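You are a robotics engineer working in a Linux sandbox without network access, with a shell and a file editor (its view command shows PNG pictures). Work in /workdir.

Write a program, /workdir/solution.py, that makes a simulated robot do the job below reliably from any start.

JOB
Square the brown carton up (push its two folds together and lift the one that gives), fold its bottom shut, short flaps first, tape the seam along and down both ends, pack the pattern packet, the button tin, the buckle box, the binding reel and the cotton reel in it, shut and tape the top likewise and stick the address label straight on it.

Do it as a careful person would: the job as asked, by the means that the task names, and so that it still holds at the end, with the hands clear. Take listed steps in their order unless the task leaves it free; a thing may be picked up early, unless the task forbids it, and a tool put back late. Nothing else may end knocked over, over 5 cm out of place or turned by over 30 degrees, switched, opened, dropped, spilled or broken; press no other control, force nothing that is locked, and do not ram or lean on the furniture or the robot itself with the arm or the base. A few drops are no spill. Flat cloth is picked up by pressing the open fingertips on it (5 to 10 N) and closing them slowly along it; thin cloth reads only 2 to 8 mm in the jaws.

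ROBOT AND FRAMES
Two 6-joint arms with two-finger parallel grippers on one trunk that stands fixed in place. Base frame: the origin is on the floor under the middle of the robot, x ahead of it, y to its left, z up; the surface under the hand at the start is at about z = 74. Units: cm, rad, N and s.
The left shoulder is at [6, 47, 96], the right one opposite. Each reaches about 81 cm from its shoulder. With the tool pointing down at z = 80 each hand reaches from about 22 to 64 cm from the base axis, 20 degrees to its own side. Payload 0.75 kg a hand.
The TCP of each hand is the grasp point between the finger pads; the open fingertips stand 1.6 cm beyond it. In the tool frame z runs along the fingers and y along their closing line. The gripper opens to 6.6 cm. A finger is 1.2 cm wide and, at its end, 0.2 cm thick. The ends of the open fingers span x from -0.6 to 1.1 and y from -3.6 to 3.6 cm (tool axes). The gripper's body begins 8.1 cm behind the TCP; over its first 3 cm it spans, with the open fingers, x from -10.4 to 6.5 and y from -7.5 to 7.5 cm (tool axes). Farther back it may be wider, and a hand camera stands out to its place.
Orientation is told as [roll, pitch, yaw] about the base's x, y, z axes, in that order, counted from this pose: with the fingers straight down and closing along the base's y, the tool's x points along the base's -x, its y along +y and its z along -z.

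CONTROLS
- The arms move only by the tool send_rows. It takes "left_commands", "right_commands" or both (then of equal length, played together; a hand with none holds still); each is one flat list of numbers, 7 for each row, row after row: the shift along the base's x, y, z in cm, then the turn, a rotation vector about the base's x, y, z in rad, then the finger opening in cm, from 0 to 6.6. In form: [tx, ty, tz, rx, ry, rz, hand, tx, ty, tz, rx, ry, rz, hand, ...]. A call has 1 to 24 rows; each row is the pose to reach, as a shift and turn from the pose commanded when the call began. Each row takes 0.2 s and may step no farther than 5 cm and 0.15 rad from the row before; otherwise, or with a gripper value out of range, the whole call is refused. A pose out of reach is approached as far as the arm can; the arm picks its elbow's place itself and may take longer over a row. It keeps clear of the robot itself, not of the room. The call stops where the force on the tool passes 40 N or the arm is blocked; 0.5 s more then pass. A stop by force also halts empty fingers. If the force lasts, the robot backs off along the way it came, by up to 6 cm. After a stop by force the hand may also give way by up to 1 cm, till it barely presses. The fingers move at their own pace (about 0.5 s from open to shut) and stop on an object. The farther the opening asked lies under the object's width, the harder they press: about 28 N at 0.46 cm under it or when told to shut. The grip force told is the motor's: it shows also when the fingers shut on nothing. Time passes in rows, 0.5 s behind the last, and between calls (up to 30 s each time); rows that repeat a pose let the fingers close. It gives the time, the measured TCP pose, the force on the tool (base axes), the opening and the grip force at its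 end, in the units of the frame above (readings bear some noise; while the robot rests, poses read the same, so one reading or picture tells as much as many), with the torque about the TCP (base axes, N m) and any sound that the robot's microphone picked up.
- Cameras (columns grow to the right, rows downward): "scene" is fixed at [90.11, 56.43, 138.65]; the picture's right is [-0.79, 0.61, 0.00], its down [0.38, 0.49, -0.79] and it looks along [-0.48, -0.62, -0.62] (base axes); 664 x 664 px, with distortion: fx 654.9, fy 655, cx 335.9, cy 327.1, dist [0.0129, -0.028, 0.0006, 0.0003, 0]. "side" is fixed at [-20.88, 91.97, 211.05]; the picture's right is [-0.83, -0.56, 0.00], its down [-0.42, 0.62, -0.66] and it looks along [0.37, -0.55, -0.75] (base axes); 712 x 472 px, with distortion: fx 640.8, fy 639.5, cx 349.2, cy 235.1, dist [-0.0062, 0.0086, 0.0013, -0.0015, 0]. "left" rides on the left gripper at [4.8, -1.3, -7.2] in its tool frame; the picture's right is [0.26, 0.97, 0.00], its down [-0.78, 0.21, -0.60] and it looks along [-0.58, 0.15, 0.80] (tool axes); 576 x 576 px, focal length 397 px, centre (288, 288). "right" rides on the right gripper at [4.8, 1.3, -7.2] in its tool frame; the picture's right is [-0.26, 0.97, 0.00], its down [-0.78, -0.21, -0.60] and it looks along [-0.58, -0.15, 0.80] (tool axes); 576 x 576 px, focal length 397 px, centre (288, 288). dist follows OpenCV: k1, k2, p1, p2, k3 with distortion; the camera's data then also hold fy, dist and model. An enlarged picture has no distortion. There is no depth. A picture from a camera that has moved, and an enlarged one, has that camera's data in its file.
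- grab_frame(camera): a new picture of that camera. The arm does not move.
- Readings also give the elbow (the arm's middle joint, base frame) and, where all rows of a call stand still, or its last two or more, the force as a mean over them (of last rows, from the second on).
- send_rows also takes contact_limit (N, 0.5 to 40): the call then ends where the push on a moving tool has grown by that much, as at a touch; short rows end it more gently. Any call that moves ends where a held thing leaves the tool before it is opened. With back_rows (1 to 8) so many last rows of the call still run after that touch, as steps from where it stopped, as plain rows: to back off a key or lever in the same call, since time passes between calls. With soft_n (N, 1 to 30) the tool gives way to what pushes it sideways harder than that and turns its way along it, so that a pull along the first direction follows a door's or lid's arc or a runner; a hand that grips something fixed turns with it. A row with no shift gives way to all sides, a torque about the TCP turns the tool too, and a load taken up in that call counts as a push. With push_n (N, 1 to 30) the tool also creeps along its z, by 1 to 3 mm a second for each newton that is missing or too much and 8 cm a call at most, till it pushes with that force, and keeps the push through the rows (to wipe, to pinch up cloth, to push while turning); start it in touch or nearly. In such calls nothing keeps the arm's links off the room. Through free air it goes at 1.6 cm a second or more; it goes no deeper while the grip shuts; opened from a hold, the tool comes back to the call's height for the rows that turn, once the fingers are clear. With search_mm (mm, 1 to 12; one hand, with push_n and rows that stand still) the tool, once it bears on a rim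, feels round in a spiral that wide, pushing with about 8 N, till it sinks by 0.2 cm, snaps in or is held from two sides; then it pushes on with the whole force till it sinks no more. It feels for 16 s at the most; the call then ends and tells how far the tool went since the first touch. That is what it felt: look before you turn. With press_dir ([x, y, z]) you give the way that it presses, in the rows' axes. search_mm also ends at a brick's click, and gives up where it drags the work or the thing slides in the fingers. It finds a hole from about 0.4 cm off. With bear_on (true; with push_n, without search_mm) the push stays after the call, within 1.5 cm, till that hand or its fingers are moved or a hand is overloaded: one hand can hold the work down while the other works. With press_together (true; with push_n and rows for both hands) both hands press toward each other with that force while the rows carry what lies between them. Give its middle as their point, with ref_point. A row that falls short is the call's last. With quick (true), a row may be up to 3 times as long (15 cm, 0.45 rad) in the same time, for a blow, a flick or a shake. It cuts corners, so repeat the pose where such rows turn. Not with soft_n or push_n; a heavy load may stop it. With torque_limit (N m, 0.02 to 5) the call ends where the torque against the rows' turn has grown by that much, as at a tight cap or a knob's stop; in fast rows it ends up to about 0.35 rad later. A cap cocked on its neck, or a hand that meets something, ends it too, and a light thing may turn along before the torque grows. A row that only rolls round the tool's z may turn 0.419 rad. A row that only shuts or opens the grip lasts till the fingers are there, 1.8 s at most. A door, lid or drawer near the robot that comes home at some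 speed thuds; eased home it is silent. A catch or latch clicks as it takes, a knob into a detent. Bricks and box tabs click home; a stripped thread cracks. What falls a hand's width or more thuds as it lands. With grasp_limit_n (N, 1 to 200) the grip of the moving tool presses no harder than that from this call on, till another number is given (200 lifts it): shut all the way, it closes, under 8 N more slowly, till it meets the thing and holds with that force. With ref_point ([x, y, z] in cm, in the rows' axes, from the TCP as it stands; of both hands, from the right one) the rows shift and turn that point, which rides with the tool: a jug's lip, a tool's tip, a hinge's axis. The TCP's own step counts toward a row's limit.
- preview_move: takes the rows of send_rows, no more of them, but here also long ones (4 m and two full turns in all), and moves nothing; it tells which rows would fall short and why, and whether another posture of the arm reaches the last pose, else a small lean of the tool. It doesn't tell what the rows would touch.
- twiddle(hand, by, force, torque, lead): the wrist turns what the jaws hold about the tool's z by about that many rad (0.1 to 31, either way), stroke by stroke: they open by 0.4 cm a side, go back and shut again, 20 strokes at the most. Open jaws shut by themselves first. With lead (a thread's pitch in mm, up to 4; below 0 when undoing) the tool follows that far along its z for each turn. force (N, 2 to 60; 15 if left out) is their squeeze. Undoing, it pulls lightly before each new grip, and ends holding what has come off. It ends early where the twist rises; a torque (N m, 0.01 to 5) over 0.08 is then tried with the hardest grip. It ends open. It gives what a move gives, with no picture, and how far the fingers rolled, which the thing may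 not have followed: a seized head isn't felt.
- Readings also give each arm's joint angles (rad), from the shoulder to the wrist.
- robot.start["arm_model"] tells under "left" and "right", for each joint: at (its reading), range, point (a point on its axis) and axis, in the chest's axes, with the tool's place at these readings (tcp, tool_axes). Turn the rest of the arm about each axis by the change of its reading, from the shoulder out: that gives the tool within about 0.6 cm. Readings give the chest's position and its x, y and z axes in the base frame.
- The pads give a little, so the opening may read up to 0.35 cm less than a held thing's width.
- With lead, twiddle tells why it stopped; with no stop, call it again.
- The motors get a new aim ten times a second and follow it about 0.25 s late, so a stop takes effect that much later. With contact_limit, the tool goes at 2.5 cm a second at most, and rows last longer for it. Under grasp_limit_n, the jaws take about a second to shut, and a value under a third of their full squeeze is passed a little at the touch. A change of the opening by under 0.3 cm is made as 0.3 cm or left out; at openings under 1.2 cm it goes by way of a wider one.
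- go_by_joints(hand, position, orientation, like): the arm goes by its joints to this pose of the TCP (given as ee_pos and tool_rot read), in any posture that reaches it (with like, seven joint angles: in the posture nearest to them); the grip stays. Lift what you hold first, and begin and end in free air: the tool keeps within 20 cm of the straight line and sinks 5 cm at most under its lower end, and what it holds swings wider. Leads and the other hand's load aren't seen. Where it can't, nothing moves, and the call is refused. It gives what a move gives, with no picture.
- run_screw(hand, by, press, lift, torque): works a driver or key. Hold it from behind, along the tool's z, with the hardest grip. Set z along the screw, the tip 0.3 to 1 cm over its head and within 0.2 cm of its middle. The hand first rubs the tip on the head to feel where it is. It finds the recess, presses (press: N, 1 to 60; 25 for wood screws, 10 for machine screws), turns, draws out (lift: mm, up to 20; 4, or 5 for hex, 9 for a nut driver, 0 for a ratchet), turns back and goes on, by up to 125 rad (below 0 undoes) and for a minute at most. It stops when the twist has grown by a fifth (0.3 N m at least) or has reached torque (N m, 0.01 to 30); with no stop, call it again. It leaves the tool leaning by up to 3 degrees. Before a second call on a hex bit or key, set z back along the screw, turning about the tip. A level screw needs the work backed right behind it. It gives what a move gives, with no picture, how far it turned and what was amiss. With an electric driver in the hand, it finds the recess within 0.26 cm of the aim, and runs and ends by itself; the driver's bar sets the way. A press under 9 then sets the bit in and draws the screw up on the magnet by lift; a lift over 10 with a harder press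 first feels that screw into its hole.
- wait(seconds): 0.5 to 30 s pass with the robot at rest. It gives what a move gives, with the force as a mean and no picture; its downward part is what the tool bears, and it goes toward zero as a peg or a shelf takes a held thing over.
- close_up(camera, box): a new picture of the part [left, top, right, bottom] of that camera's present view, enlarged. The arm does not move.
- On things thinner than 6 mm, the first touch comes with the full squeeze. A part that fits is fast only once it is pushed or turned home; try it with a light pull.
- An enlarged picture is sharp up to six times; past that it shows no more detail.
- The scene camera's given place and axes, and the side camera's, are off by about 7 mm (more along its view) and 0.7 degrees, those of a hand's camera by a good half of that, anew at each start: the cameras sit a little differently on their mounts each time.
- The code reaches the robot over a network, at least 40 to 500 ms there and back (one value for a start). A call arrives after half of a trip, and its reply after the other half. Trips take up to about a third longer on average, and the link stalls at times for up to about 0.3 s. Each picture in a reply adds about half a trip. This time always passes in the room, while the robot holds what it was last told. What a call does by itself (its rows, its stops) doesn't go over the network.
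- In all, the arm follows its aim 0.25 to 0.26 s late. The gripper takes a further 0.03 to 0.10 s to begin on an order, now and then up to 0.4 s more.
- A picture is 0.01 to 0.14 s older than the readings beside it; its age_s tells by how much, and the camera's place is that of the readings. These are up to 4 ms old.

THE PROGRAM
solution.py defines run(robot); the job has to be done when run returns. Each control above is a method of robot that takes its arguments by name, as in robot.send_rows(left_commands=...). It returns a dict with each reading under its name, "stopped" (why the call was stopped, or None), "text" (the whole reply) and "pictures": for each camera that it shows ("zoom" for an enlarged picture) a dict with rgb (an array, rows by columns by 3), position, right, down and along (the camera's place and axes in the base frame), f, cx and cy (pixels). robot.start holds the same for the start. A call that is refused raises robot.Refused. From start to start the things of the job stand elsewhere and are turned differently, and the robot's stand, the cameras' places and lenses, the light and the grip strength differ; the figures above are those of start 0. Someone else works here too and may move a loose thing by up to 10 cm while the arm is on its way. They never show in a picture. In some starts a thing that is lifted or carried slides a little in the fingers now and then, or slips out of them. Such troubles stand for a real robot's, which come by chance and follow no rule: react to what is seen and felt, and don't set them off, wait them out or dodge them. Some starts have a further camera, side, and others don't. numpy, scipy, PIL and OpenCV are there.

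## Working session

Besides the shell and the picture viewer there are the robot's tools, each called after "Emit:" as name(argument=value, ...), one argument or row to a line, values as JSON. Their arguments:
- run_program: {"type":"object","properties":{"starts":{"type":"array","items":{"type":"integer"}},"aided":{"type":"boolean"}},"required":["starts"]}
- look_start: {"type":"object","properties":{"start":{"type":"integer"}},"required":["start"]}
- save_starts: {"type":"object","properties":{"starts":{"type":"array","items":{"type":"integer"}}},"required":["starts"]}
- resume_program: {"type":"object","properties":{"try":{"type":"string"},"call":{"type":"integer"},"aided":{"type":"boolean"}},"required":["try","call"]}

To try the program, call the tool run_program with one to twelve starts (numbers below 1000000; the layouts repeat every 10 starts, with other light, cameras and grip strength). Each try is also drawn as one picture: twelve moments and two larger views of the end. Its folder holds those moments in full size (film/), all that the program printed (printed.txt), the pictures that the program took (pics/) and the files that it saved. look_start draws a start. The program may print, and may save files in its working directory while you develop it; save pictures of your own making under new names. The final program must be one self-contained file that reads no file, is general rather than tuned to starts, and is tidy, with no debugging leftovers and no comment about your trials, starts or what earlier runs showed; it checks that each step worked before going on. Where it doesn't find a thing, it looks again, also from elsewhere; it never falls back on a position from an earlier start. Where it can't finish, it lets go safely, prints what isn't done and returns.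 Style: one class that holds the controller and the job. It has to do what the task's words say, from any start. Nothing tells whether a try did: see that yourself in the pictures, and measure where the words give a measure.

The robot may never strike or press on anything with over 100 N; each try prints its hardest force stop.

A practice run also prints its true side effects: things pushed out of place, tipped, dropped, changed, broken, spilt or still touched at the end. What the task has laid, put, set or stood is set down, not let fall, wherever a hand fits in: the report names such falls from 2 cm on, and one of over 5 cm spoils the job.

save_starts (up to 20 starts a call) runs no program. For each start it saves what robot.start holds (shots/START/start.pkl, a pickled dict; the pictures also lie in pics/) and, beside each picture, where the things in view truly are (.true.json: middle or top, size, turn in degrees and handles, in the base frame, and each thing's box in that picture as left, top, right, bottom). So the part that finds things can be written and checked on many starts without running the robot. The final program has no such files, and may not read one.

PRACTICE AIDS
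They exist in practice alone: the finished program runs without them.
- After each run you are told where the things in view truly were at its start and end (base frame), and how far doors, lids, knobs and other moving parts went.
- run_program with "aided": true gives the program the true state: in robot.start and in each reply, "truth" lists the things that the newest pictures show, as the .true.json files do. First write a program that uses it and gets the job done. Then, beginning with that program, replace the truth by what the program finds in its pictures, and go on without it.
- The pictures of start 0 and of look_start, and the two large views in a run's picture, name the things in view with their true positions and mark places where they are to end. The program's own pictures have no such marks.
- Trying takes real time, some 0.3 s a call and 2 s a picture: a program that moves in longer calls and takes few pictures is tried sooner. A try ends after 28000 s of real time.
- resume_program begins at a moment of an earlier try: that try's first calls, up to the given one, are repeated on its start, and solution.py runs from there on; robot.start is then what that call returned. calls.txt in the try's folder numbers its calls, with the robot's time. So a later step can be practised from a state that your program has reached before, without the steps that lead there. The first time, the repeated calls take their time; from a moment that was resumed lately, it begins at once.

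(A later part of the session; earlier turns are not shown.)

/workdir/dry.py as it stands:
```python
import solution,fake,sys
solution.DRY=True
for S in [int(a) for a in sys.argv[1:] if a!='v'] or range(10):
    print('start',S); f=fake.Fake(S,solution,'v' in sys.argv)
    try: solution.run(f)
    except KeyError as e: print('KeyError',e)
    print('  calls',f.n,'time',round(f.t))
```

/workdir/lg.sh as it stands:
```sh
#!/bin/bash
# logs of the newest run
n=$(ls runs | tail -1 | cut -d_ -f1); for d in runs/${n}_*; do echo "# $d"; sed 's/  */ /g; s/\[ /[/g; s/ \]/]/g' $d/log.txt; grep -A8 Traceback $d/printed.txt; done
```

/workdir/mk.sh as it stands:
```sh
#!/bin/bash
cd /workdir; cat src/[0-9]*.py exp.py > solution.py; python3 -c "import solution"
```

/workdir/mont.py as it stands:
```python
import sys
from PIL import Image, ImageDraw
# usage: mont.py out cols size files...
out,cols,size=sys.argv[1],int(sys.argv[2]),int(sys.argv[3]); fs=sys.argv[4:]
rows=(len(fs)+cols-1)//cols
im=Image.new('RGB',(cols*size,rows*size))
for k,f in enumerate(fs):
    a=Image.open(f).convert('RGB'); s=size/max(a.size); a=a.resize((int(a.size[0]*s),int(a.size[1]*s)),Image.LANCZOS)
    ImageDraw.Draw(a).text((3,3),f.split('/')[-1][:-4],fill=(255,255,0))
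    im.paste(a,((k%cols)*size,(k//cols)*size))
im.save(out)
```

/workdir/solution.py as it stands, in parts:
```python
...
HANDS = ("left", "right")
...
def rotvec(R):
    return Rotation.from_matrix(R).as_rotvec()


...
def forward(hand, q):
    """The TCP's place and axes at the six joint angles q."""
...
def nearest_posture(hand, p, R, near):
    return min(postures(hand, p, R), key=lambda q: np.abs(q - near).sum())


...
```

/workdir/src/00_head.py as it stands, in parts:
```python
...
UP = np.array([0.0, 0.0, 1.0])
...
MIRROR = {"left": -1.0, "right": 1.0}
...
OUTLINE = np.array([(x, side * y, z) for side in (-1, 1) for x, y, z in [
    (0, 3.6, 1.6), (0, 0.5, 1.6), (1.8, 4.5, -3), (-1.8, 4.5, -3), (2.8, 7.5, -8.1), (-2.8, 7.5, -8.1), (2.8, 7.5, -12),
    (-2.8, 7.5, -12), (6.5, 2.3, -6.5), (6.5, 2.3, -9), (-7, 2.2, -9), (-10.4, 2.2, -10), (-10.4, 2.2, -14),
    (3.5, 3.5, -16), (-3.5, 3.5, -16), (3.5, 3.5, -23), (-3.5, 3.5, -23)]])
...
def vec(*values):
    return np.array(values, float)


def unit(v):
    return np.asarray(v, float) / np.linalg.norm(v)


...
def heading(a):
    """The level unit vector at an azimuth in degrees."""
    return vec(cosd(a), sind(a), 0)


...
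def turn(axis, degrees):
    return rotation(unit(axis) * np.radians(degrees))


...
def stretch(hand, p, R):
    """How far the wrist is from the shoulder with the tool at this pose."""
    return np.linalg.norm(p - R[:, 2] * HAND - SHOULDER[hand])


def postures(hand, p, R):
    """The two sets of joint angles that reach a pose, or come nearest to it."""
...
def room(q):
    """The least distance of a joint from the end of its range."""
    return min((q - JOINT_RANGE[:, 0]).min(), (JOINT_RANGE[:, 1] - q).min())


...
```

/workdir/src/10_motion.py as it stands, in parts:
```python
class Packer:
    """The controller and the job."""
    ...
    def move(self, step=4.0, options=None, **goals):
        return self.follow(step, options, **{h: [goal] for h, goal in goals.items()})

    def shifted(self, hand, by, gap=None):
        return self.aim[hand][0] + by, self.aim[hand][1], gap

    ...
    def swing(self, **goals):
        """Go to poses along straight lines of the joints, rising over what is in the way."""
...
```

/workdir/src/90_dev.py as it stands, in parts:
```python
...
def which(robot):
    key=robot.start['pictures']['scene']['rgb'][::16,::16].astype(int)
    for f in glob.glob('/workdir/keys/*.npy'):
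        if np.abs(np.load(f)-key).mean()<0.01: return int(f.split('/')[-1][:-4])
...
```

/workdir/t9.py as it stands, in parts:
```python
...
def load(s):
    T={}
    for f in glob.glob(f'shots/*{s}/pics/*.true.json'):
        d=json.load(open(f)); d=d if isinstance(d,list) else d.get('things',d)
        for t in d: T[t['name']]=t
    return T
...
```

```bash
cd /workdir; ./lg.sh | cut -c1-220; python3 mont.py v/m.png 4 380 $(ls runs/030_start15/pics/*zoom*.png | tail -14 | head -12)
```

```text
# runs/030_start15
pinched t37 l[36. 27.2 103.3] e[0. 0.2 -0.7] F[0 0 -3] r[27.1 3. 91.7] e[-0.3 -0.4 -2.] F[0 -2 -6] th=63 B[f0 b-9 l0] T[f4 b0 r0] C=[35.1, 9.7, 75.8] y-94 t10 
up t41 l[36. 27.2 103.4] e[0. 0.2 -0.6] F[2 0 -3] r[45.4 -2.3 96.1] e[-0.6 -0.3 -2.4] F[-11 -10 -2] th=70 B[f0 b-2 l0 r-0] T[b0] C=[30.3, 4.0, 88.0] y-92 t94 
anch t44 l[36. 27.2 103.5] e[0. 0.2 -0.5] F[0 0 -3] r[43.9 -3.3 93.1] e[-0.7 -0.1 -3.4] F[11 11 0] th=73 B[f0 b-3 l0 r-0] T[b0] C=[29.1, 3.4, 87.6] y-94 t94 
30 t49 l[41. 7. 97.8] e[-0.2 -0. -0.4] F[-6 9 0] r[44.4 -3.9 93.1] e[-0.3 -0.7 -3.4] F[10 5 0] th=118 B[f0 b-3 l11 r-0] T[b0] C=[29.9, -8.7, 87.6] y-94 t94 
90 t51 l[38.1 4.5 93.2] e[0.4 -0.1 0.1] F[2 0 8] r[44.5 -4. 93.1] e[-0.1 -0.9 -3.4] F[9 6 -1] th=131 B[f0 b-4 l2 r-0] T[b1 l0] C=[31.7, -11.7, 87.4] y-95 t94 
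over t54 l[38.3 7.3 87.9] e[0.5 0.6 -0.5] F[0 -1 2] r[44.4 -3.9 93.2] e[-0.2 -0.7 -3.3] F[8 6 0] th=127 B[f0 b-5 l6 r-0] T[b1 l-1] C=[31.0, -10.5, 87.4] y-95 t93 
let t57 l[39.3 9.2 102.5] e[-0.1 -0.4 -1.2] F[0 -1 -3] r[44.2 -3.8 93.3] e[-0.4 -0.6 -3.2] F[5 5 0] th=89 B[f0 b1 l1 r-0] T[b0] C=[28.4, -0.6, 89.1] y-96 t98 
rel t59 l[39.3 9.2 102.6] e[-0.1 -0.4 -1.1] F[1 -1 -3] r[43.9 -11. 99.8] e[-0.2 0.1 -2.7] F[8 7 2] th=85 B[f0 b0 l1 r-0] T[r-0] C=[29.0, -1.1, 86.6] y-88 t90 
anch t66 l[29.1 -0.5 96.4] e[0.2 0.3 -0.1] F[-2 2 1] r[43.9 -21. 100.5] e[-0.4 0.1 -2.] F[7 4 0] th=83 B[f-1 b0 l1 r-1] T[f-0] C=[28.9, -2.5, 86.6] y-89 t90 
30 t73 l[29.1 -0.5 96.4] e[0.2 0.3 -0.1] F[-2 4 2] r[31.8 -13.3 97.9] e[-0.1 -0. -0.4] F[-6 -9 0] th=91 B[f-1 b0 l1 r13] T[f0] C=[28.9, -2.5, 86.6] y-88 t90 
90 t76 l[30.1 -0.1 96.4] e[1.2 0.8 -0.1] F[1 4 0] r[37. -9.4 93.1] e[-1.1 1. 0.] F[-6 -1 12] th=87 B[f-3 b-2 l1 r86] T[r-0] C=[30.1, -2.0, 86.6] y-85 t90 
over t78 l[30. -0.2 96.4] e[1.1 0.7 -0.1] F[1 2 2] r[37.6 -10.2 90.5] e[-0.5 2.2 2.1] F[1 12 24] th=87 B[f-3 b-1 l1 r128] T[r-0] C=[30.0, -2.1, 86.7] y-85 t90 
let t81 l[29.6 -0.4 96.4] e[0.7 0.5 -0.1] F[0 2 3] r[35.6 -15.2 102.7] e[0.1 0.4 -1.] F[-2 0 -4] th=87 B[f-1 b-1 l1 r70] T[f1] C=[29.6, -2.3, 86.7] y-87 t89 
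rel t83 l[28.8 7. 101.7] e[0.1 -0.1 -0.8] F[4 -7 1] r[35.6 -15.2 102.8] e[0.2 0.4 -0.9] F[0 1 -4] th=87 B[f-1 b-1 l1 r70] T[l-1] C=[29.7, -2.2, 86.6] y-87 t90 
```

View /workdir/v/m.png

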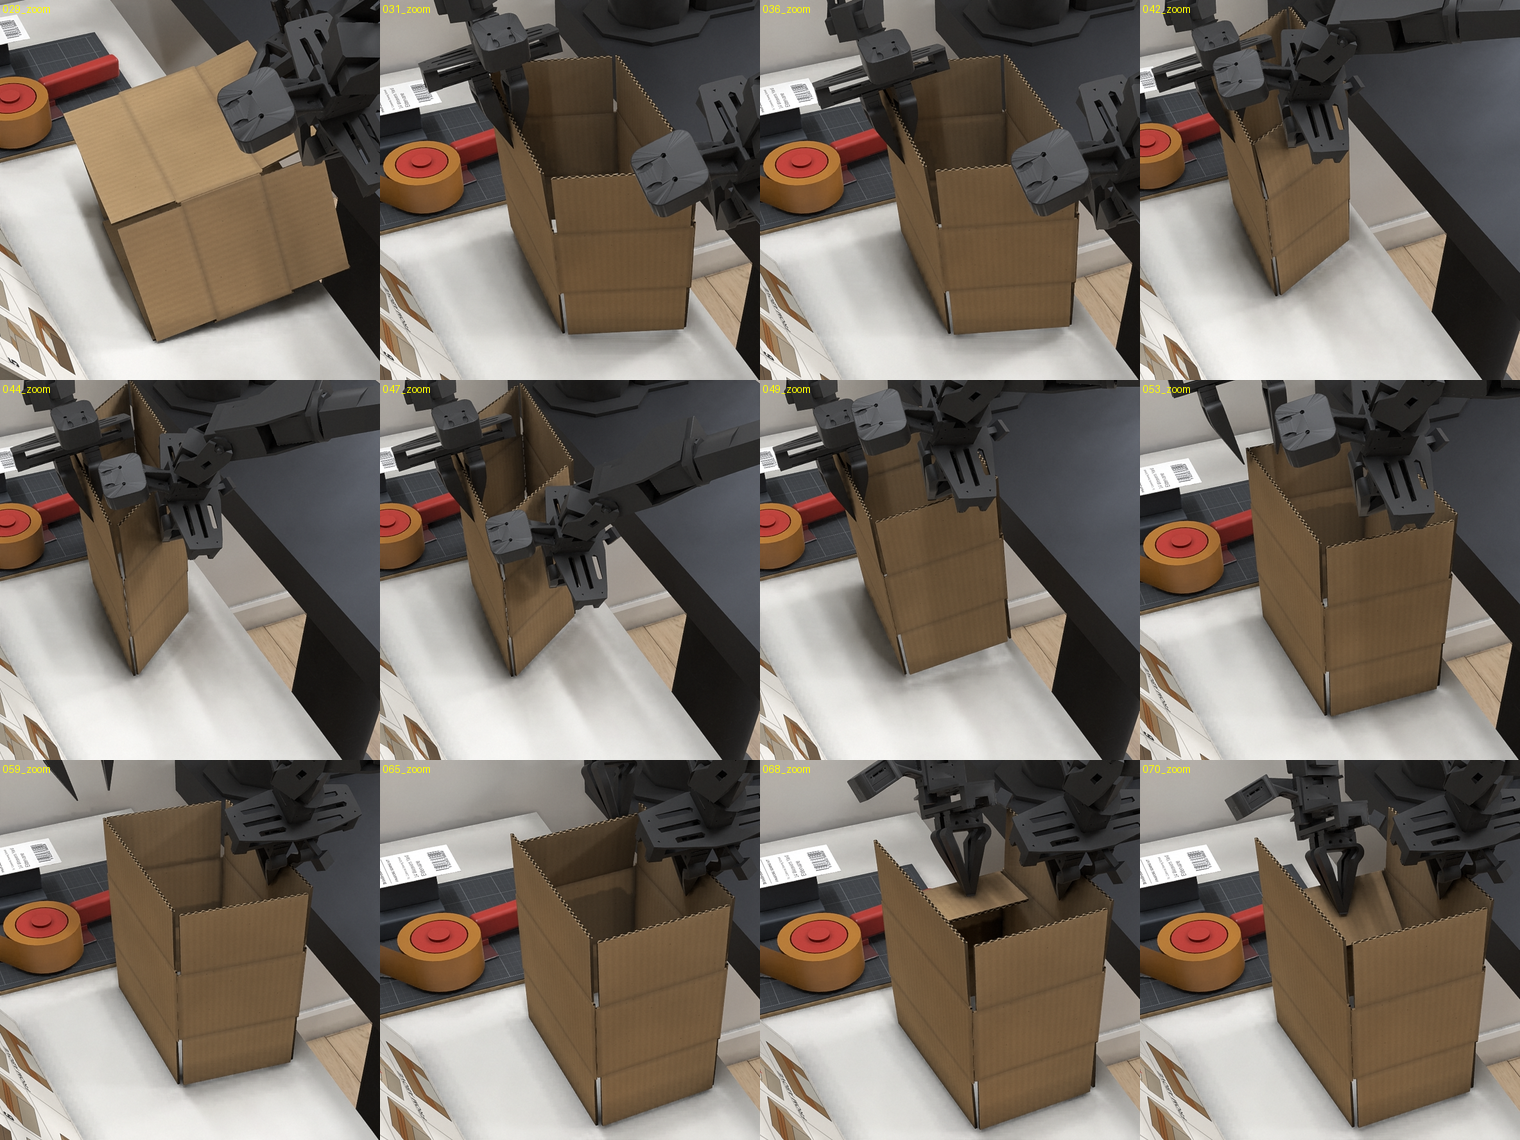

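```bash
cd /workdir
cat > t10.py <<'E'
import sys,pickle,numpy as np
from solution import *
np.set_printoptions(precision=3,suppress=True,linewidth=200)
h=sys.argv[2]
for i,(r,rows,pl,kw,st) in enumerate(pickle.load(open(f'runs/{sys.argv[1]}/rec.pkl','rb'))):
    if h not in rows: continue
    q=np.delete(np.array(r[h+'_joint angles']),2); qc=nearest_posture(h,*rows[h][-1][:2],q)
    print(i,f"{r['time']:.0f}",'q-cmd',q-qc,'trim',st['trim'][h],'q',np.round(q,1), np.round(np.array(r[h+'_ee_pos'])-rows[h][-1][0],1))
E
python3 t10.py 030_start15 right | head -12
```

```text
0 33 q-cmd [-0.012 -0.043  0.006  0.027 -0.034 -0.052] trim [0. 0. 0. 0. 0. 0.] q [ 1.6  0.5  1.8 -1.5  1.1  0.8] [ 0.2 -0.1  1.1]
1 34 q-cmd [-0.012 -0.043  0.012  0.027 -0.041 -0.055] trim [ 0.012  0.043 -0.006 -0.027  0.034  0.052] q [ 1.6  0.5  1.8 -1.5  1.1  0.8] [ 0.2 -0.2  0.9]
2 36 q-cmd [-0.005 -0.038  0.028  0.026 -0.032 -0.042] trim [ 0.012  0.043 -0.006 -0.027  0.034  0.052] q [ 1.5  0.6  1.7 -1.6  1.   0.8] [-0.1 -0.6  0.4]
3 37 q-cmd [-0.006 -0.009  0.02   0.02  -0.031 -0.042] trim [ 0.012  0.043 -0.006 -0.027  0.034  0.052] q [ 1.5  0.6  1.7 -1.6  1.   0.7] [-0.  -0.5 -0.8]
4 41 q-cmd [-0.008  0.056 -0.114  0.022  0.092  0.009] trim [ 0.012  0.043 -0.006 -0.027  0.034  0.052] q [ 0.8  0.9  0.5  0.2  1.6 -0.7] [-0.1 -0.   0.2]
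5 42 q-cmd [-0.008  0.06  -0.123  0.024  0.092  0.009] trim [ 0.012  0.043 -0.006 -0.027  0.034  0.052] q [ 0.8  0.9  0.5  0.2  1.6 -0.7] [-0.   0.   0.2]
6 43 q-cmd [-0.004  0.05  -0.068  0.019  0.067  0.005] trim [ 0.012  0.043 -0.006 -0.027  0.034  0.052] q [ 0.8  0.7  1.   0.3  1.3 -0.8] [-0.1  0.2 -0.7]
7 44 q-cmd [-0.008  0.047 -0.057  0.024  0.058 -0.004] trim [ 0.012  0.043 -0.006 -0.027  0.034  0.052] q [ 0.8  0.7  1.   0.3  1.3 -0.8] [-0.1  0.1 -0.8]
15 58 q-cmd [-0.011  0.04  -0.05   0.019  0.058 -0.   ] trim [ 0.012  0.043 -0.006 -0.027  0.034  0.052] q [ 0.7  0.7  1.   0.3  1.3 -0.8] [ 0.  -0.2 -0.6]
16 59 q-cmd [-0.007  0.043 -0.054  0.015  0.052  0.005] trim [ 0.012  0.043 -0.006 -0.027  0.034  0.052] q [ 0.6  0.5  1.2  0.3  1.4 -0.9] [ 0.3  0.2 -0.4]
17 61 q-cmd [-0.004  0.039 -0.059  0.009  0.061  0.014] trim [ 0.012  0.043 -0.006 -0.027  0.034  0.052] q [ 0.4  0.3  1.4  0.4  1.4 -1.1] [0.2 0.2 0.1]
21 69 q-cmd [-0.014 -0.004 -0.015  0.014  0.019 -0.008] trim [0. 0. 0. 0. 0. 0.] q [ 0.6 -0.2  2.1  0.4  0.9  0.3] [ 0.2 -0.1  0.6]
```

```bash
cd /workdir && cat > t11.py <<'E'
import sys,pickle,glob,numpy as np
from solution import *
np.set_printoptions(precision=2,suppress=True,linewidth=200)
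for run in ['030_start15','028_start25','028_start35']+[d[5:] for d in glob.glob('runs/021*')]:
  try: R=pickle.load(open(f'runs/{run}/rec.pkl','rb'))
  except Exception as e: continue
  for h in HANDS:
    E=[];A=[]
    for r,*_ in R:
        q=np.delete(np.array(r[h+'_joint angles']),2); p,M=forward(h,q); E.append(np.array(r[h+'_ee_pos'])-p)
        A.append(rotvec(Rotation.from_euler("xyz", r[h + "_tool_rot"]).as_matrix() @ np.diag([-1.0, 1.0, -1.0])@M.T))
    print(run,h,np.mean(E,0),np.std(E,0),np.abs(A).max(0),R[0][0]['chest position'])
for s in (0,5,15,25,3,13):
    d=pickle.load(open(f'shots/{s}/start.pkl','rb')); m=d['arm_model']['right']; print(s,d['chest position'],[j['point'] for j in m['joints']] if 'joints' in m else m)
E
python3 t11.py | cut -c1-400
```

```text
030_start15 left [-0.02  0.03  0.01] [0.02 0.03 0.04] [0. 0. 0.] [-0.0, -0.01, 96.02]
030_start15 right [-0.02 -0.02  0.01] [0.02 0.03 0.03] [0. 0. 0.] [-0.0, -0.01, 96.02]
028_start25 left [-0.02  0.03  0.01] [0.04 0.03 0.04] [0. 0. 0.] [-0.0, 0.0, 95.99]
028_start25 right [-0.04 -0.04  0.01] [0.03 0.02 0.04] [0. 0. 0.] [-0.0, 0.0, 95.99]
028_start35 left [-0.03  0.02  0.02] [0.03 0.03 0.03] [0. 0. 0.] [-0.0, -0.02, 96.0]
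028_start35 right [-0.03 -0.03  0.01] [0.03 0.02 0.03] [0. 0. 0.] [-0.0, -0.02, 96.0]
021_start15 left [-0.05  0.    0.02] [0.03 0.03 0.03] [0. 0. 0.] [-0.0, -0.01, 96.02]
021_start15 right [-0.04 -0.04  0.01] [0.03 0.03 0.02] [0. 0. 0.] [-0.0, -0.01, 96.02]
021_start25 left [-0.05  0.02  0.01] [0.03 0.01 0.02] [0. 0. 0.] [-0.0, 0.0, 95.99]
021_start25 right [-0.02 -0.04  0.01] [0.04 0.02 0.04] [0. 0. 0.] [-0.0, 0.0, 95.99]
021_start13 left [-0.04  0.02  0.01] [0.02 0.02 0.04] [0. 0. 0.] [0.0, -0.0, 96.0]
021_start13 right [-0.04 -0.02  0.01] [0.04 0.02 0.04] [0. 0. 0.] [0.0, -0.0, 96.0]
0 [-0.01, -0.01, 95.99] {'at': [0.91281, 0.32533, 0.0, 1.35019, 0.00122, 1.48929, 0.90705], 'range': [[-3.05433, 3.05433], [-1.81514, 1.22173], [0.0, 0.0], [0.03491, 3.10669], [-3.05433, 3.05433], [-1.8326, 2.19911], [-3.05433, 3.05433]], 'point': [[6.0, -47.0, -4.81], [6.0, -47.0, 0.0], [6.0, -47.0, 0.0], [15.32, -34.95, 26.52], [27.48, -19.21, 24.43], [33.56, -11.34, 23.38], [33.4, -11.52, 12.91
5 [0.01, 0.0, 96.01] {'at': [1.15366, 0.8203, 0.0, 0.64123, 0.0014, 1.70641, 1.14459], 'range': [[-3.05433, 3.05433], [-1.81514, 1.22173], [0.0, 0.0], [0.03491, 3.10669], [-3.05433, 3.05433], [-1.8326, 2.19911], [-3.05433, 3.05433]], 'point': [[6.0, -47.0, -4.8], [6.0, -47.0, 0.0], [6.0, -47.0, 0.0], [16.53, -23.23, 16.11], [24.59, -5.05, 18.29], [28.62, 4.04, 19.38], [28.49, 3.79, 8.91]], 'axis':
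15 [-0.0, -0.01, 96.02] {'at': [1.02643, 0.89169, 0.0, 0.50492, 0.0014, 1.77046, 1.01735], 'range': [[-3.05433, 3.05433], [-1.81514, 1.22173], [0.0, 0.0], [0.03491, 3.10669], [-3.05433, 3.05433], [-1.8326, 2.19911], [-3.05433, 3.05433]], 'point': [[6.0, -47.0, -4.81], [6.0, -47.0, 0.0], [6.0, -47.0, 0.0], [20.03, -23.83, 14.21], [30.23, -6.98, 17.67], [35.33, 1.44, 19.41], [35.18, 1.22, 8.94]], 'a
25 [-0.0, 0.0, 95.99] {'at': [1.02032, 0.90984, 0.0, 0.38275, 0.0014, 1.87518, 1.01124], 'range': [[-3.05433, 3.05433], [-1.81514, 1.22173], [0.0, 0.0], [0.03491, 3.10669], [-3.05433, 3.05433], [-1.8326, 2.19911], [-3.05433, 3.05433]], 'point': [[6.0, -47.0, -4.81], [6.0, -47.0, 0.0], [6.0, -47.0, 0.0], [20.3, -23.7, 13.71], [30.36, -7.31, 19.2], [35.39, 0.89, 21.95], [35.23, 0.66, 11.48]], 'axis'
3 [-0.0, 0.0, 96.0] {'at': [0.95452, 0.50929, 0.0, 1.05226, 0.00262, 1.60308, 0.94736], 'range': [[-3.05433, 3.05433], [-1.81514, 1.22173], [0.0, 0.0], [0.03491, 3.10669], [-3.05433, 3.05433], [-1.8326, 2.19911], [-3.05433, 3.05433]], 'point': [[6.0, -47.0, -4.81], [6.0, -47.0, 0.0], [6.0, -47.0, 0.0], [17.46, -30.82, 23.29], [29.02, -14.5, 23.48], [34.8, -6.34, 23.57], [34.64, -6.52, 13.1]], 'axi
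13 [0.0, -0.0, 96.0] {'at': [0.96255, 0.54978, 0.0, 1.11753, 0.00262, 1.49854, 0.95592], 'range': [[-3.05433, 3.05433], [-1.81514, 1.22173], [0.0, 0.0], [0.03491, 3.10669], [-3.05433, 3.05433], [-1.8326, 2.19911], [-3.05433, 3.05433]], 'point': [[6.0, -47.0, -4.81], [6.0, -47.0, 0.0], [6.0, -47.0, 0.0], [17.86, -29.97, 22.47], [29.24, -13.63, 20.54], [34.93, -5.47, 19.58], [34.76, -5.66, 9.1]], 'a
```

```bash
cd /workdir && cat > t12.py <<'E'
import sys,pickle,glob,numpy as np
from solution import *
np.set_printoptions(precision=3,suppress=True,linewidth=200)
for run,h in (('030_start15','right'),('030_start15','left')):
  for i,(r,rows,pl,kw,st) in enumerate(pickle.load(open(f'runs/{run}/rec.pkl','rb'))):
    if h not in rows: continue
    q=np.delete(np.array(r[h+'_joint angles']),2); p,M=forward(h,q); pc,Mc=rows[h][-1][:2]; qc=nearest_posture(h,pc,Mc,q)
    print(i,h[0],'dq',np.round((q-qc)*1000).astype(int),'dp',np.round(p-pc,1),'dR tool',np.round(Mc.T@rotvec(M@Mc.T)*1000).astype(int),'F',np.round(r[h+'_wrist_force']).astype(int),len(rows[h]))
E
python3 t12.py; python3 - <<'E'
import pickle
R=pickle.load(open('/workdir/runs/030_start15/rec.pkl','rb')); print([k for k in R[4][0].keys()])
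E
```

```text
0 r dq [-12 -43   6  27 -34 -52] dp [ 0.2 -0.1  1.1] dR tool [-31  -8  -4] F [0 2 3] 28
1 r dq [-12 -43  12  27 -41 -55] dp [ 0.2 -0.2  0.8] dR tool [-39  -7 -12] F [ 0 -1  3] 1
2 r dq [ -5 -38  28  26 -32 -42] dp [-0.1 -0.5  0.4] dR tool [-35  -3 -18] F [-1 -7  3] 4
3 r dq [ -6  -9  20  20 -31 -42] dp [-0.  -0.4 -0.8] dR tool [-37  -1 -40] F [ 0 -2 -6] 4
4 r dq [  -8   56 -114   22   92    9] dp [-0.  -0.1  0.2] dR tool [-38  11   3] F [-11 -10  -2] 16
5 r dq [  -8   60 -123   24   92    9] dp [0.  0.  0.3] dR tool [-36   6   2] F [6 6 3] 1
6 r dq [ -4  50 -68  19  67   5] dp [-0.1  0.2 -0.7] dR tool [-48  20   8] F [10 11  1] 2
7 r dq [ -8  47 -57  24  58  -4] dp [-0.   0.1 -0.8] dR tool [-49  15   7] F [11 11  0] 1
15 r dq [-11  40 -50  19  58   0] dp [ 0.1 -0.2 -0.7] dR tool [-44  19  12] F [6 5 0] 1
16 r dq [ -7  43 -54  15  52   5] dp [ 0.2  0.2 -0.5] dR tool [-40  13  11] F [8 7 2] 3
17 r dq [ -4  39 -59   9  61  14] dp [0.3 0.2 0.1] dR tool [-42   8  12] F [9 5 1] 3
21 r dq [-14  -4 -15  14  19  -8] dp [ 0.2 -0.1  0.6] dR tool [-12   1   6] F [6 4 0] 11
22 r dq [ -9 -21   5  12  20  -6] dp [-0.4 -0.3  0.5] dR tool [-9  7  5] F [-5 -4 -2] 1
23 r dq [-12 -19   1  16  21  -6] dp [-0.2 -0.3  0.7] dR tool [-12   4   9] F [-4 -3 -2] 1
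24 r dq [-16 -25  16   4   6  -2] dp [ 0.1 -0.8  0.5] dR tool [-3 -7 13] F [-6 -9  0] 7
25 r dq [ 19 -34   2  27  16  -9] dp [-1.1  0.8  1.6] dR tool [-33   8 -14] F [-6 -1 12] 10
26 r dq [ 54 -52 -34  39   8  10] dp [-1.   3.1  3.7] dR tool [-81 -23 -29] F [ 1 12 24] 6
27 r dq [ 0  5  4 12  7 -2] dp [-0.3  0.  -0.3] dR tool [ 0 18  7] F [-2  0 -4] 11
0 l dq [-3 12 10 -4 -6 21] dp [ 0.1  0.2 -0.8] dR tool [-10  10 -33] F [ 1  1 -4] 28
8 l dq [-2 -5 16 -9 -2  2] dp [-0.2  0.4 -0.4] dR tool [-12   4  -3] F [-6  4 -1] 4
9 l dq [-2 -4 21 -6 -6  3] dp [-0.2  0.4 -0.6] dR tool [-12   5  -7] F [-6  6 -1] 1
10 l dq [ -3  -4  20 -11  -7  10] dp [-0.1  0.5 -0.6] dR tool [-16   2 -12] F [-6  5 -1] 1
11 l dq [-18  -4  19 -10   0   1] dp [ 0.5  1.  -0.5] dR tool [-19  -1 -15] F [-6  9  0] 7
12 l dq [ -5 -10  -2 -16  -8  16] dp [0.5 0.2 0.6] dR tool [  1 -23  -6] F [2 0 8] 6
13 l dq [ 6 -6  5 -9 -3 12] dp [-0.2 -0.1  0.1] dR tool [-2 -4  1] F [ 0 -1  2] 7
14 l dq [ 7 22 19 -9 -9 18] dp [-0.2 -0.1 -1.8] dR tool [-26  22 -20] F [ 0 -1 -3] 12
18 l dq [-12  -2  20  15  -4 -10] dp [ 0.2  0.4 -0.5] dR tool [ 12   5 -11] F [-4  7 -2] 11
19 l dq [-12  -5   8  17  -3 -12] dp [0.3 0.3 0.1] dR tool [ 6 -8 -9] F [ 1 -1  3] 4
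20 l dq [-12  -3   8  20  -2 -19] dp [ 0.2  0.3 -0. ] dR tool [ 9 -7 -4] F [-2  2  1] 1
28 l dq [-10   1   5  10   5  -9] dp [ 0.2  0.3 -0.2] dR tool [ 8  5 -6] F [-2  2  1] 1
29 l dq [-3 19  1 10 -1 -6] dp [ 0.  -0.1 -0.8] dR tool [15 10 -7] F [ 4 -7  1] 3
['stopped', 'time', 'left_ee_pos', 'left_tool_rot', 'left_wrist_force', 'left_ft_torque', 'left_finger_gap', 'left_finger_force', 'left_joint angles', 'left_elbow', 'right_ee_pos', 'right_tool_rot', 'right_wrist_force', 'right_ft_torque', 'right_finger_gap', 'right_finger_force', 'right_joint angles', 'right_elbow', "right joints allow a turn about the tool's z of", 'chest position', 'chest axes', 'truth']
```

```bash
cd /workdir && sed -i "s/for run,h in .*/for run,h in [(sys.argv[1],sys.argv[2])]:/" t12.py && python3 t12.py 028_start15 right | cut -c1-130; python3 - <<'E'
import pickle
R=pickle.load(open('/workdir/runs/030_start15/rec.pkl','rb'))
ks=set()
for i,(r,*_) in enumerate(R):
    for k in r:
        if not k.startswith(('left_','right_','chest','truth','time','stopped')): print(i,k,r[k])
E
```

```text
0 left joints allow a turn about the tool's z of [3.142, -2.793]
0 right joints allow a turn about the tool's z of [2.269, -3.84]
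1 right joints allow a turn about the tool's z of [2.094, -3.84]
2 right joints allow a turn about the tool's z of [2.094, -1.047]
3 right joints allow a turn about the tool's z of [2.269, -3.665]
4 right joints allow a turn about the tool's z of [3.665, -2.269]
5 right joints allow a turn about the tool's z of [3.665, -2.269]
6 right joints allow a turn about the tool's z of [3.84, -2.094]
7 right joints allow a turn about the tool's z of [3.84, -2.094]
8 left joints allow a turn about the tool's z of [3.316, -2.618]
9 left joints allow a turn about the tool's z of [3.316, -2.618]
10 left joints allow a turn about the tool's z of [3.316, -2.618]
11 left joints allow a turn about the tool's z of [3.491, -2.443]
12 left joints allow a turn about the tool's z of [3.491, -2.443]
13 left joints allow a turn about the tool's z of [3.316, -2.618]
14 left joints allow a turn about the tool's z of [3.491, -2.443]
15 right joints allow a turn about the tool's z of [3.84, -2.094]
16 right joints allow a turn about the tool's z of [3.84, -2.094]
17 right joints allow a turn about the tool's z of [4.189, -1.92]
18 left joints allow a turn about the tool's z of [2.443, -3.491]
19 left joints allow a turn about the tool's z of [2.443, -3.665]
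20 left joints allow a turn about the tool's z of [2.443, -3.665]
21 right joints allow a turn about the tool's z of [2.618, -3.316]
22 right joints allow a turn about the tool's z of [2.618, -3.316]
23 right joints allow a turn about the tool's z of [2.618, -3.316]
24 right joints allow a turn about the tool's z of [2.443, -3.491]
25 right joints allow a turn about the tool's z of [2.618, -3.491]
26 right joints allow a turn about the tool's z of [2.793, -3.316]
27 right joints allow a turn about the tool's z of [2.443, -3.491]
28 left joints allow a turn about the tool's z of [2.443, -3.665]
29 left joints allow a turn about the tool's z of [2.269, -3.665]Traceback (most recent call last):
  File "/workdir/t12.py", line 5, in <module>
    for i,(r,rows,pl,kw,st) in enumerate(pickle.load(open(f'runs/{run}/rec.pkl','rb'))):
          ^^^^^^^^^^^^^^^^^
ValueError: not enough values to unpack (expected 5, got 4)
```

```bash
cd /workdir && sed -i "s/(r,rows,pl,kw,st)/(r,rows,pl,kw,*st)/" t12.py && python3 t12.py 028_start15 right | cut -c1-130;  python3 t12.py 028_start35 right | cut -c1-130 | tail -16
```

```text
0 r dq [ 19   1 -13 -58  24  54] dp [-0.3  0.   0. ] dR tool [ -3 -39  -9] F [ 6  6 -2] 12
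1 r dq [ 18 -30  -1 -68  19  78] dp [-0.2  0.2  1.2] dR tool [-16 -21  -2] F [1 2 3] 2
2 r dq [ 19 -32   4 -79  10  89] dp [-0.2  0.1  1.1] dR tool [-20 -25  -1] F [0 1 3] 1
3 r dq [ 16 -39   8 -71  12  80] dp [-0.2  0.1  1.4] dR tool [-17 -16  -4] F [-1 -1 10] 4
4 r dq [  8 -12  15 -66   4  74] dp [-0.4 -0.6  0. ] dR tool [ -7 -34  10] F [ 1 -1 -2] 1
5 r dq [-16 -26  26 -79  23  68] dp [ 0.3 -1.8  0.3] dR tool [ -9 -49  17] F [ -7 -14   4] 7
6 r dq [ -60    2   25 -106   13   79] dp [ 1.7 -3.5 -1.3] dR tool [-11 -78  52] F [  0 -17  -2] 7
7 r dq [ -9   5   7 -78  23  68] dp [ 0.2 -1.5 -0.9] dR tool [  3 -64  21] F [-1 -5 -4] 8
8 r dq [  6  -6 -19 -93  11  90] dp [ 0.5 -0.4  0.3] dR tool [-20 -45   5] F [6 2 0] 10
9 r dq [ -9 -26   8 -96   7  84] dp [ 0.3 -1.3  0.3] dR tool [-19 -48   7] F [ -5 -13   4] 13
10 r dq [ 10 -23  -1 -61  14  76] dp [-0.2 -0.3  0.7] dR tool [-13 -27  13] F [-6 -6  4] 12
11 r dq [ 19  -1 -21 -58   7  78] dp [0.1 0.2 0.3] dR tool [-11 -31  14] F [ 6  4 -1] 3
13 r dq [ 10  12 -22 -28  21  34] dp [ 0.2 -0.1  0.1] dR tool [  6 -29  18] F [ 0  0 -5] 31
19 r dq [  5 -25  35 -26   4   1] dp [-0.1 -0.5  0.3] dR tool [ -5 -27   4] F [-7 -9 -3] 6
20 r dq [ 13  -4   1 -25  10  20] dp [-0.3 -0.1  0. ] dR tool [  0 -25   1] F [ 8 10  2] 12
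21 r dq [  1 -15  10 -24  16   4] dp [-0.1 -0.7  0.4] dR tool [ -5 -26   3] F [ -9 -10  -5] 10
23 r dq [  7  16 -24 -27  18  17] dp [ 0.2 -0.  -0.2] dR tool [ -2 -29  10] F [10  8  4] 3
24 r dq [  1 -33  11 -29  -5  35] dp [-0.2 -0.4  0.9] dR tool [-15 -19   5] F [0 0 3] 23
25 r dq [  0 -35  33 -27  -5  26] dp [-0.6 -0.7  0.3] dR tool [ -6 -23  12] F [-7 -4 -1] 1
26 r dq [ -1 -32  30 -30  -8  36] dp [-0.4 -0.7  0.2] dR tool [ -8 -25  21] F [-7 -4 -1] 1
27 r dq [-28 -34  31 -34  -7  32] dp [ 0.9 -1.8  0.4] dR tool [-33 -26  33] F [-6 -8 -1] 5
28 r dq [-14 -33  32 -31   4  21] dp [ 0.5 -1.4  0.6] dR tool [-16 -26  19] F [ -7 -11   1] 6
29 r dq [ 13 -64   2  -7  -1  21] dp [-0.3  0.6  3.6] dR tool [-43  30 -17] F [ 1  2 19] 4
30 r dq [  8   4  -3 -42   5  42] dp [-0.  -0.2 -0.6] dR tool [ -3 -39  21] F [9 8 1] 14
9 r dq [ -3 -10  -1 -63  -2  55] dp [ 0.4 -0.7  0.1] dR tool [-21 -31   5] F [7 1 1] 10
10 r dq [-11 -24  18 -77   2  66] dp [ 0.2 -1.4  0. ] dR tool [-15 -43  12] F [ -6 -12   2] 13
11 r dq [  1 -25  10 -42   2  47] dp [-0.  -0.5  0.6] dR tool [-16 -17  10] F [-5 -6  4] 12
12 r dq [ 15  -5  -3 -44   3  55] dp [-0.3 -0.  -0. ] dR tool [ -3 -28   9] F [ 6  3 -1] 3
14 r dq [  8   5 -11 -21  18  25] dp [-0.1 -0.2 -0. ] dR tool [  9 -23  13] F [-1 -1 -4] 31
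20 r dq [  3   3  -7 -20  19   7] dp [-0.  -0.4 -0.1] dR tool [ -1 -25   8] F [-5 -7 -1] 7
21 r dq [ 23 -12  19 -16  -3  19] dp [-0.9  0.3 -0.1] dR tool [  4 -16  -5] F [-2  2 -2] 19
22 r dq [  7 -12  16 -25   6   6] dp [-0.2 -0.4  0. ] dR tool [ -4 -26   2] F [-10 -11  -5] 11
24 r dq [  7  10  -3 -27   6  16] dp [ 0.1 -0.1 -0.5] dR tool [  1 -29  11] F [10 10  4] 3
25 r dq [  5 -26   8 -30  -8  33] dp [-0.2 -0.3  0.6] dR tool [-13 -22   4] F [1 0 3] 23
26 r dq [  1 -26  27 -27  -4  25] dp [-0.5 -0.6  0.1] dR tool [ -2 -25  11] F [-8 -5 -1] 1
27 r dq [  2 -30  33 -29 -15  35] dp [-0.4 -0.6  0. ] dR tool [-10 -27  23] F [-7 -5  1] 1
28 r dq [-12 -32  37 -27 -12  22] dp [ 0.2 -1.2  0.2] dR tool [-21 -23  20] F [-7 -7 -1] 5
29 r dq [-11 -38  52 -24 -14   9] dp [ 0.2 -1.3  0.3] dR tool [-17 -22  14] F [ -8 -11   0] 6
30 r dq [ 17 -62  13   1  -7  17] dp [-0.6  0.7  3.2] dR tool [-35  31 -16] F [-2  0 19] 4
31 r dq [  9   4   3 -37   1  30] dp [-0.1 -0.2 -0.7] dR tool [  0 -36  14] F [10  8  1] 14
```

```bash
cd /workdir && cat > fit3.py <<'E'
import sys,pickle,glob,numpy as np,re
from solution import *
np.set_printoptions(precision=3,suppress=True,linewidth=200)
for s in (0,5,15,25,35,3,13,9,19,7):
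    d=pickle.load(open(f'shots/{s}/start.pkl','rb')); print(s,d['left_tool_rot'],d['left_ee_pos'],d['right_tool_rot'],d['right_ee_pos'])
E
python3 fit3.py; ls runs | tr '\n' ' '; for d in runs/*; do [ -f $d/rec.pkl ] && echo -n "$d "; done
```

```text
0 [0.016, 0.016, -0.002] [36.35, 20.65, 100.14] [-0.018, 0.014, 0.005] [33.26, -11.71, 99.42]
5 [0.002, 0.018, 0.0] [36.8, 46.79, 98.33] [-0.023, 0.012, 0.009] [28.38, 3.56, 95.43]
15 [0.004, 0.017, -0.002] [36.22, 42.42, 104.42] [-0.021, 0.014, 0.009] [35.05, 1.03, 95.44]
25 [0.004, 0.016, 0.0] [32.42, 43.16, 99.88] [-0.021, 0.014, 0.009] [35.1, 0.47, 97.99]
35 [0.01, 0.016, 0.0] [32.27, 32.88, 108.81] [-0.022, 0.012, 0.009] [28.74, -0.19, 103.83]
3 [0.012, 0.018, -0.002] [34.35, 23.82, 106.55] [-0.017, 0.014, 0.007] [34.49, -6.67, 99.6]
13 [0.012, 0.016, -0.003] [34.11, 24.17, 106.53] [-0.017, 0.016, 0.006] [34.59, -5.81, 95.6]
9 [0.009, 0.02, 0.0] [42.22, 29.21, 102.25] [-0.018, 0.011, 0.005] [27.81, -7.61, 104.2]
19 [0.016, 0.014, -0.002] [31.67, 15.84, 108.2] [-0.018, 0.014, 0.005] [34.27, -8.11, 101.91]
7 [0.002, 0.021, 0.0] [44.21, 40.82, 104.95] [-0.019, 0.014, 0.007] [34.58, -6.55, 102.18]
002_start0 003_start4 004_start0 005_start0 006_start3 007_start3 009_start13 009_start23 009_start3 009_start33 010_start13 010_start3 011_start13 011_start23 011_start3 011_start33 013_start13 013_start19 013_start29 013_start33 013_start9 014_start13 014_start33 014_start4 015_start13 015_start23 015_start33 015_start43 015_start53 015_start63 015_start73 015_start83 016_start13 016_start23 016_start33 018_start15 018_start25 018_start35 019_start13 019_start15 019_start25 020_start13 020_start15 020_start25 021_start13 021_start15 021_start25 022_start15 022_start25 022_start35 023_start15 023_start25 023_start35 024_start15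 024_start25 024_start35 025_start15 026_start15 026_start25 027_start15 027_start25 028_start15 028_start25 028_start35 029_start15 030_start15 runs/007_start3 runs/009_start13 runs/009_start23 runs/009_start3 runs/009_start33 runs/010_start13 runs/010_start3 runs/011_start13 runs/011_start23 runs/011_start3 runs/011_start33 runs/013_start13 runs/013_start19 runs/013_start29 runs/013_start33 runs/013_start9 runs/014_start13 runs/014_start33 runs/014_start4 runs/015_start13 runs/015_start23 runs/015_start33 runs/015_start43 runs/015_start53 runs/015_start63 runs/015_start73 runs/015_start83 runs/016_start13 runs/016_start23 runs/016_start33 runs/018_start15 runs/018_start25 runs/018_start35 runs/019_start13 runs/019_start15 runs/019_start25 runs/020_start13 runs/020_start15 runs/020_start25 runs/021_start13 runs/021_start15 runs/021_start25 runs/022_start15 runs/022_start25 runs/022_start35 runs/023_start15 runs/023_start25 runs/023_start35 runs/024_start15 runs/024_start25 runs/024_start35 runs/025_start15 runs/026_start15 runs/026_start25 runs/027_start15 runs/027_start25 runs/028_start15 runs/028_start25 runs/028_start35 runs/029_start15 runs/030_start15 
```

```bash
cd /workdir && cp exp.py old/exp030.py && cat > exp.py <<'E'
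def run(robot):
    S=which(robot); s=Packer(robot); rng=np.random.default_rng(S or 1)
    def rand(h):
        while True:
            p=vec(rng.uniform(28,60),-MIRROR[h]*rng.uniform(16,45),rng.uniform(88,108))
            R=turn(heading(rng.uniform(0,360)),rng.uniform(0,65))@turn(UP,rng.uniform(-100,100))@np.diag([-1.,1,-1])
            q=postures(h,p,R)[0]
            if stretch(h,p,R)<57.5 and room(q)>0.4 and abs(q[4])>0.6 and abs(q[3])<1.3 and (p+OUTLINE@R.T)[:,2].min()>88 and (-MIRROR[h]*(p+OUTLINE@R.T)[:,1]).min()>8: return p,R
    s.blocks['all']=(vec(40,0,0),heading(0),60,90,84)
    s.move(left=s.shifted('left',vec(0,3,3)),right=s.shifted('right',vec(0,-14,6)))
    for i in range(11):
        s.swing(left=rand('left'),right=rand('right'))
        for d in (3,1,0.5,2):
            s.move(rng.choice([1,4]),**{h:s.shifted(h,unit(rng.normal(size=3))*d) for h in HANDS})
E
./mk.sh && python3 dry.py 15 13 9 | cut -c1-150
```

```text
start 15
  call 1 run:482  r: w57.6 room0.53 q4 1.56 jump0.32 q=[0.87, 0.33, 1.28, -0.0, 1.56, 0.86]
  calls 56 time 90
start 13
  calls 56 time 91
start 9
  call 41 run:486  l: w60.1 room0.23 q4 1.89 jump0.08 q=[0.14, 0.85, 0.45, -0.25, 1.97, 0.75]
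  call 42 run:484  l: w59.6 room0.27 q4 1.43 jump0.12 q=[0.23, 0.01, 1.67, -0.1, 1.43, -0.5]
  calls 56 time 91
```

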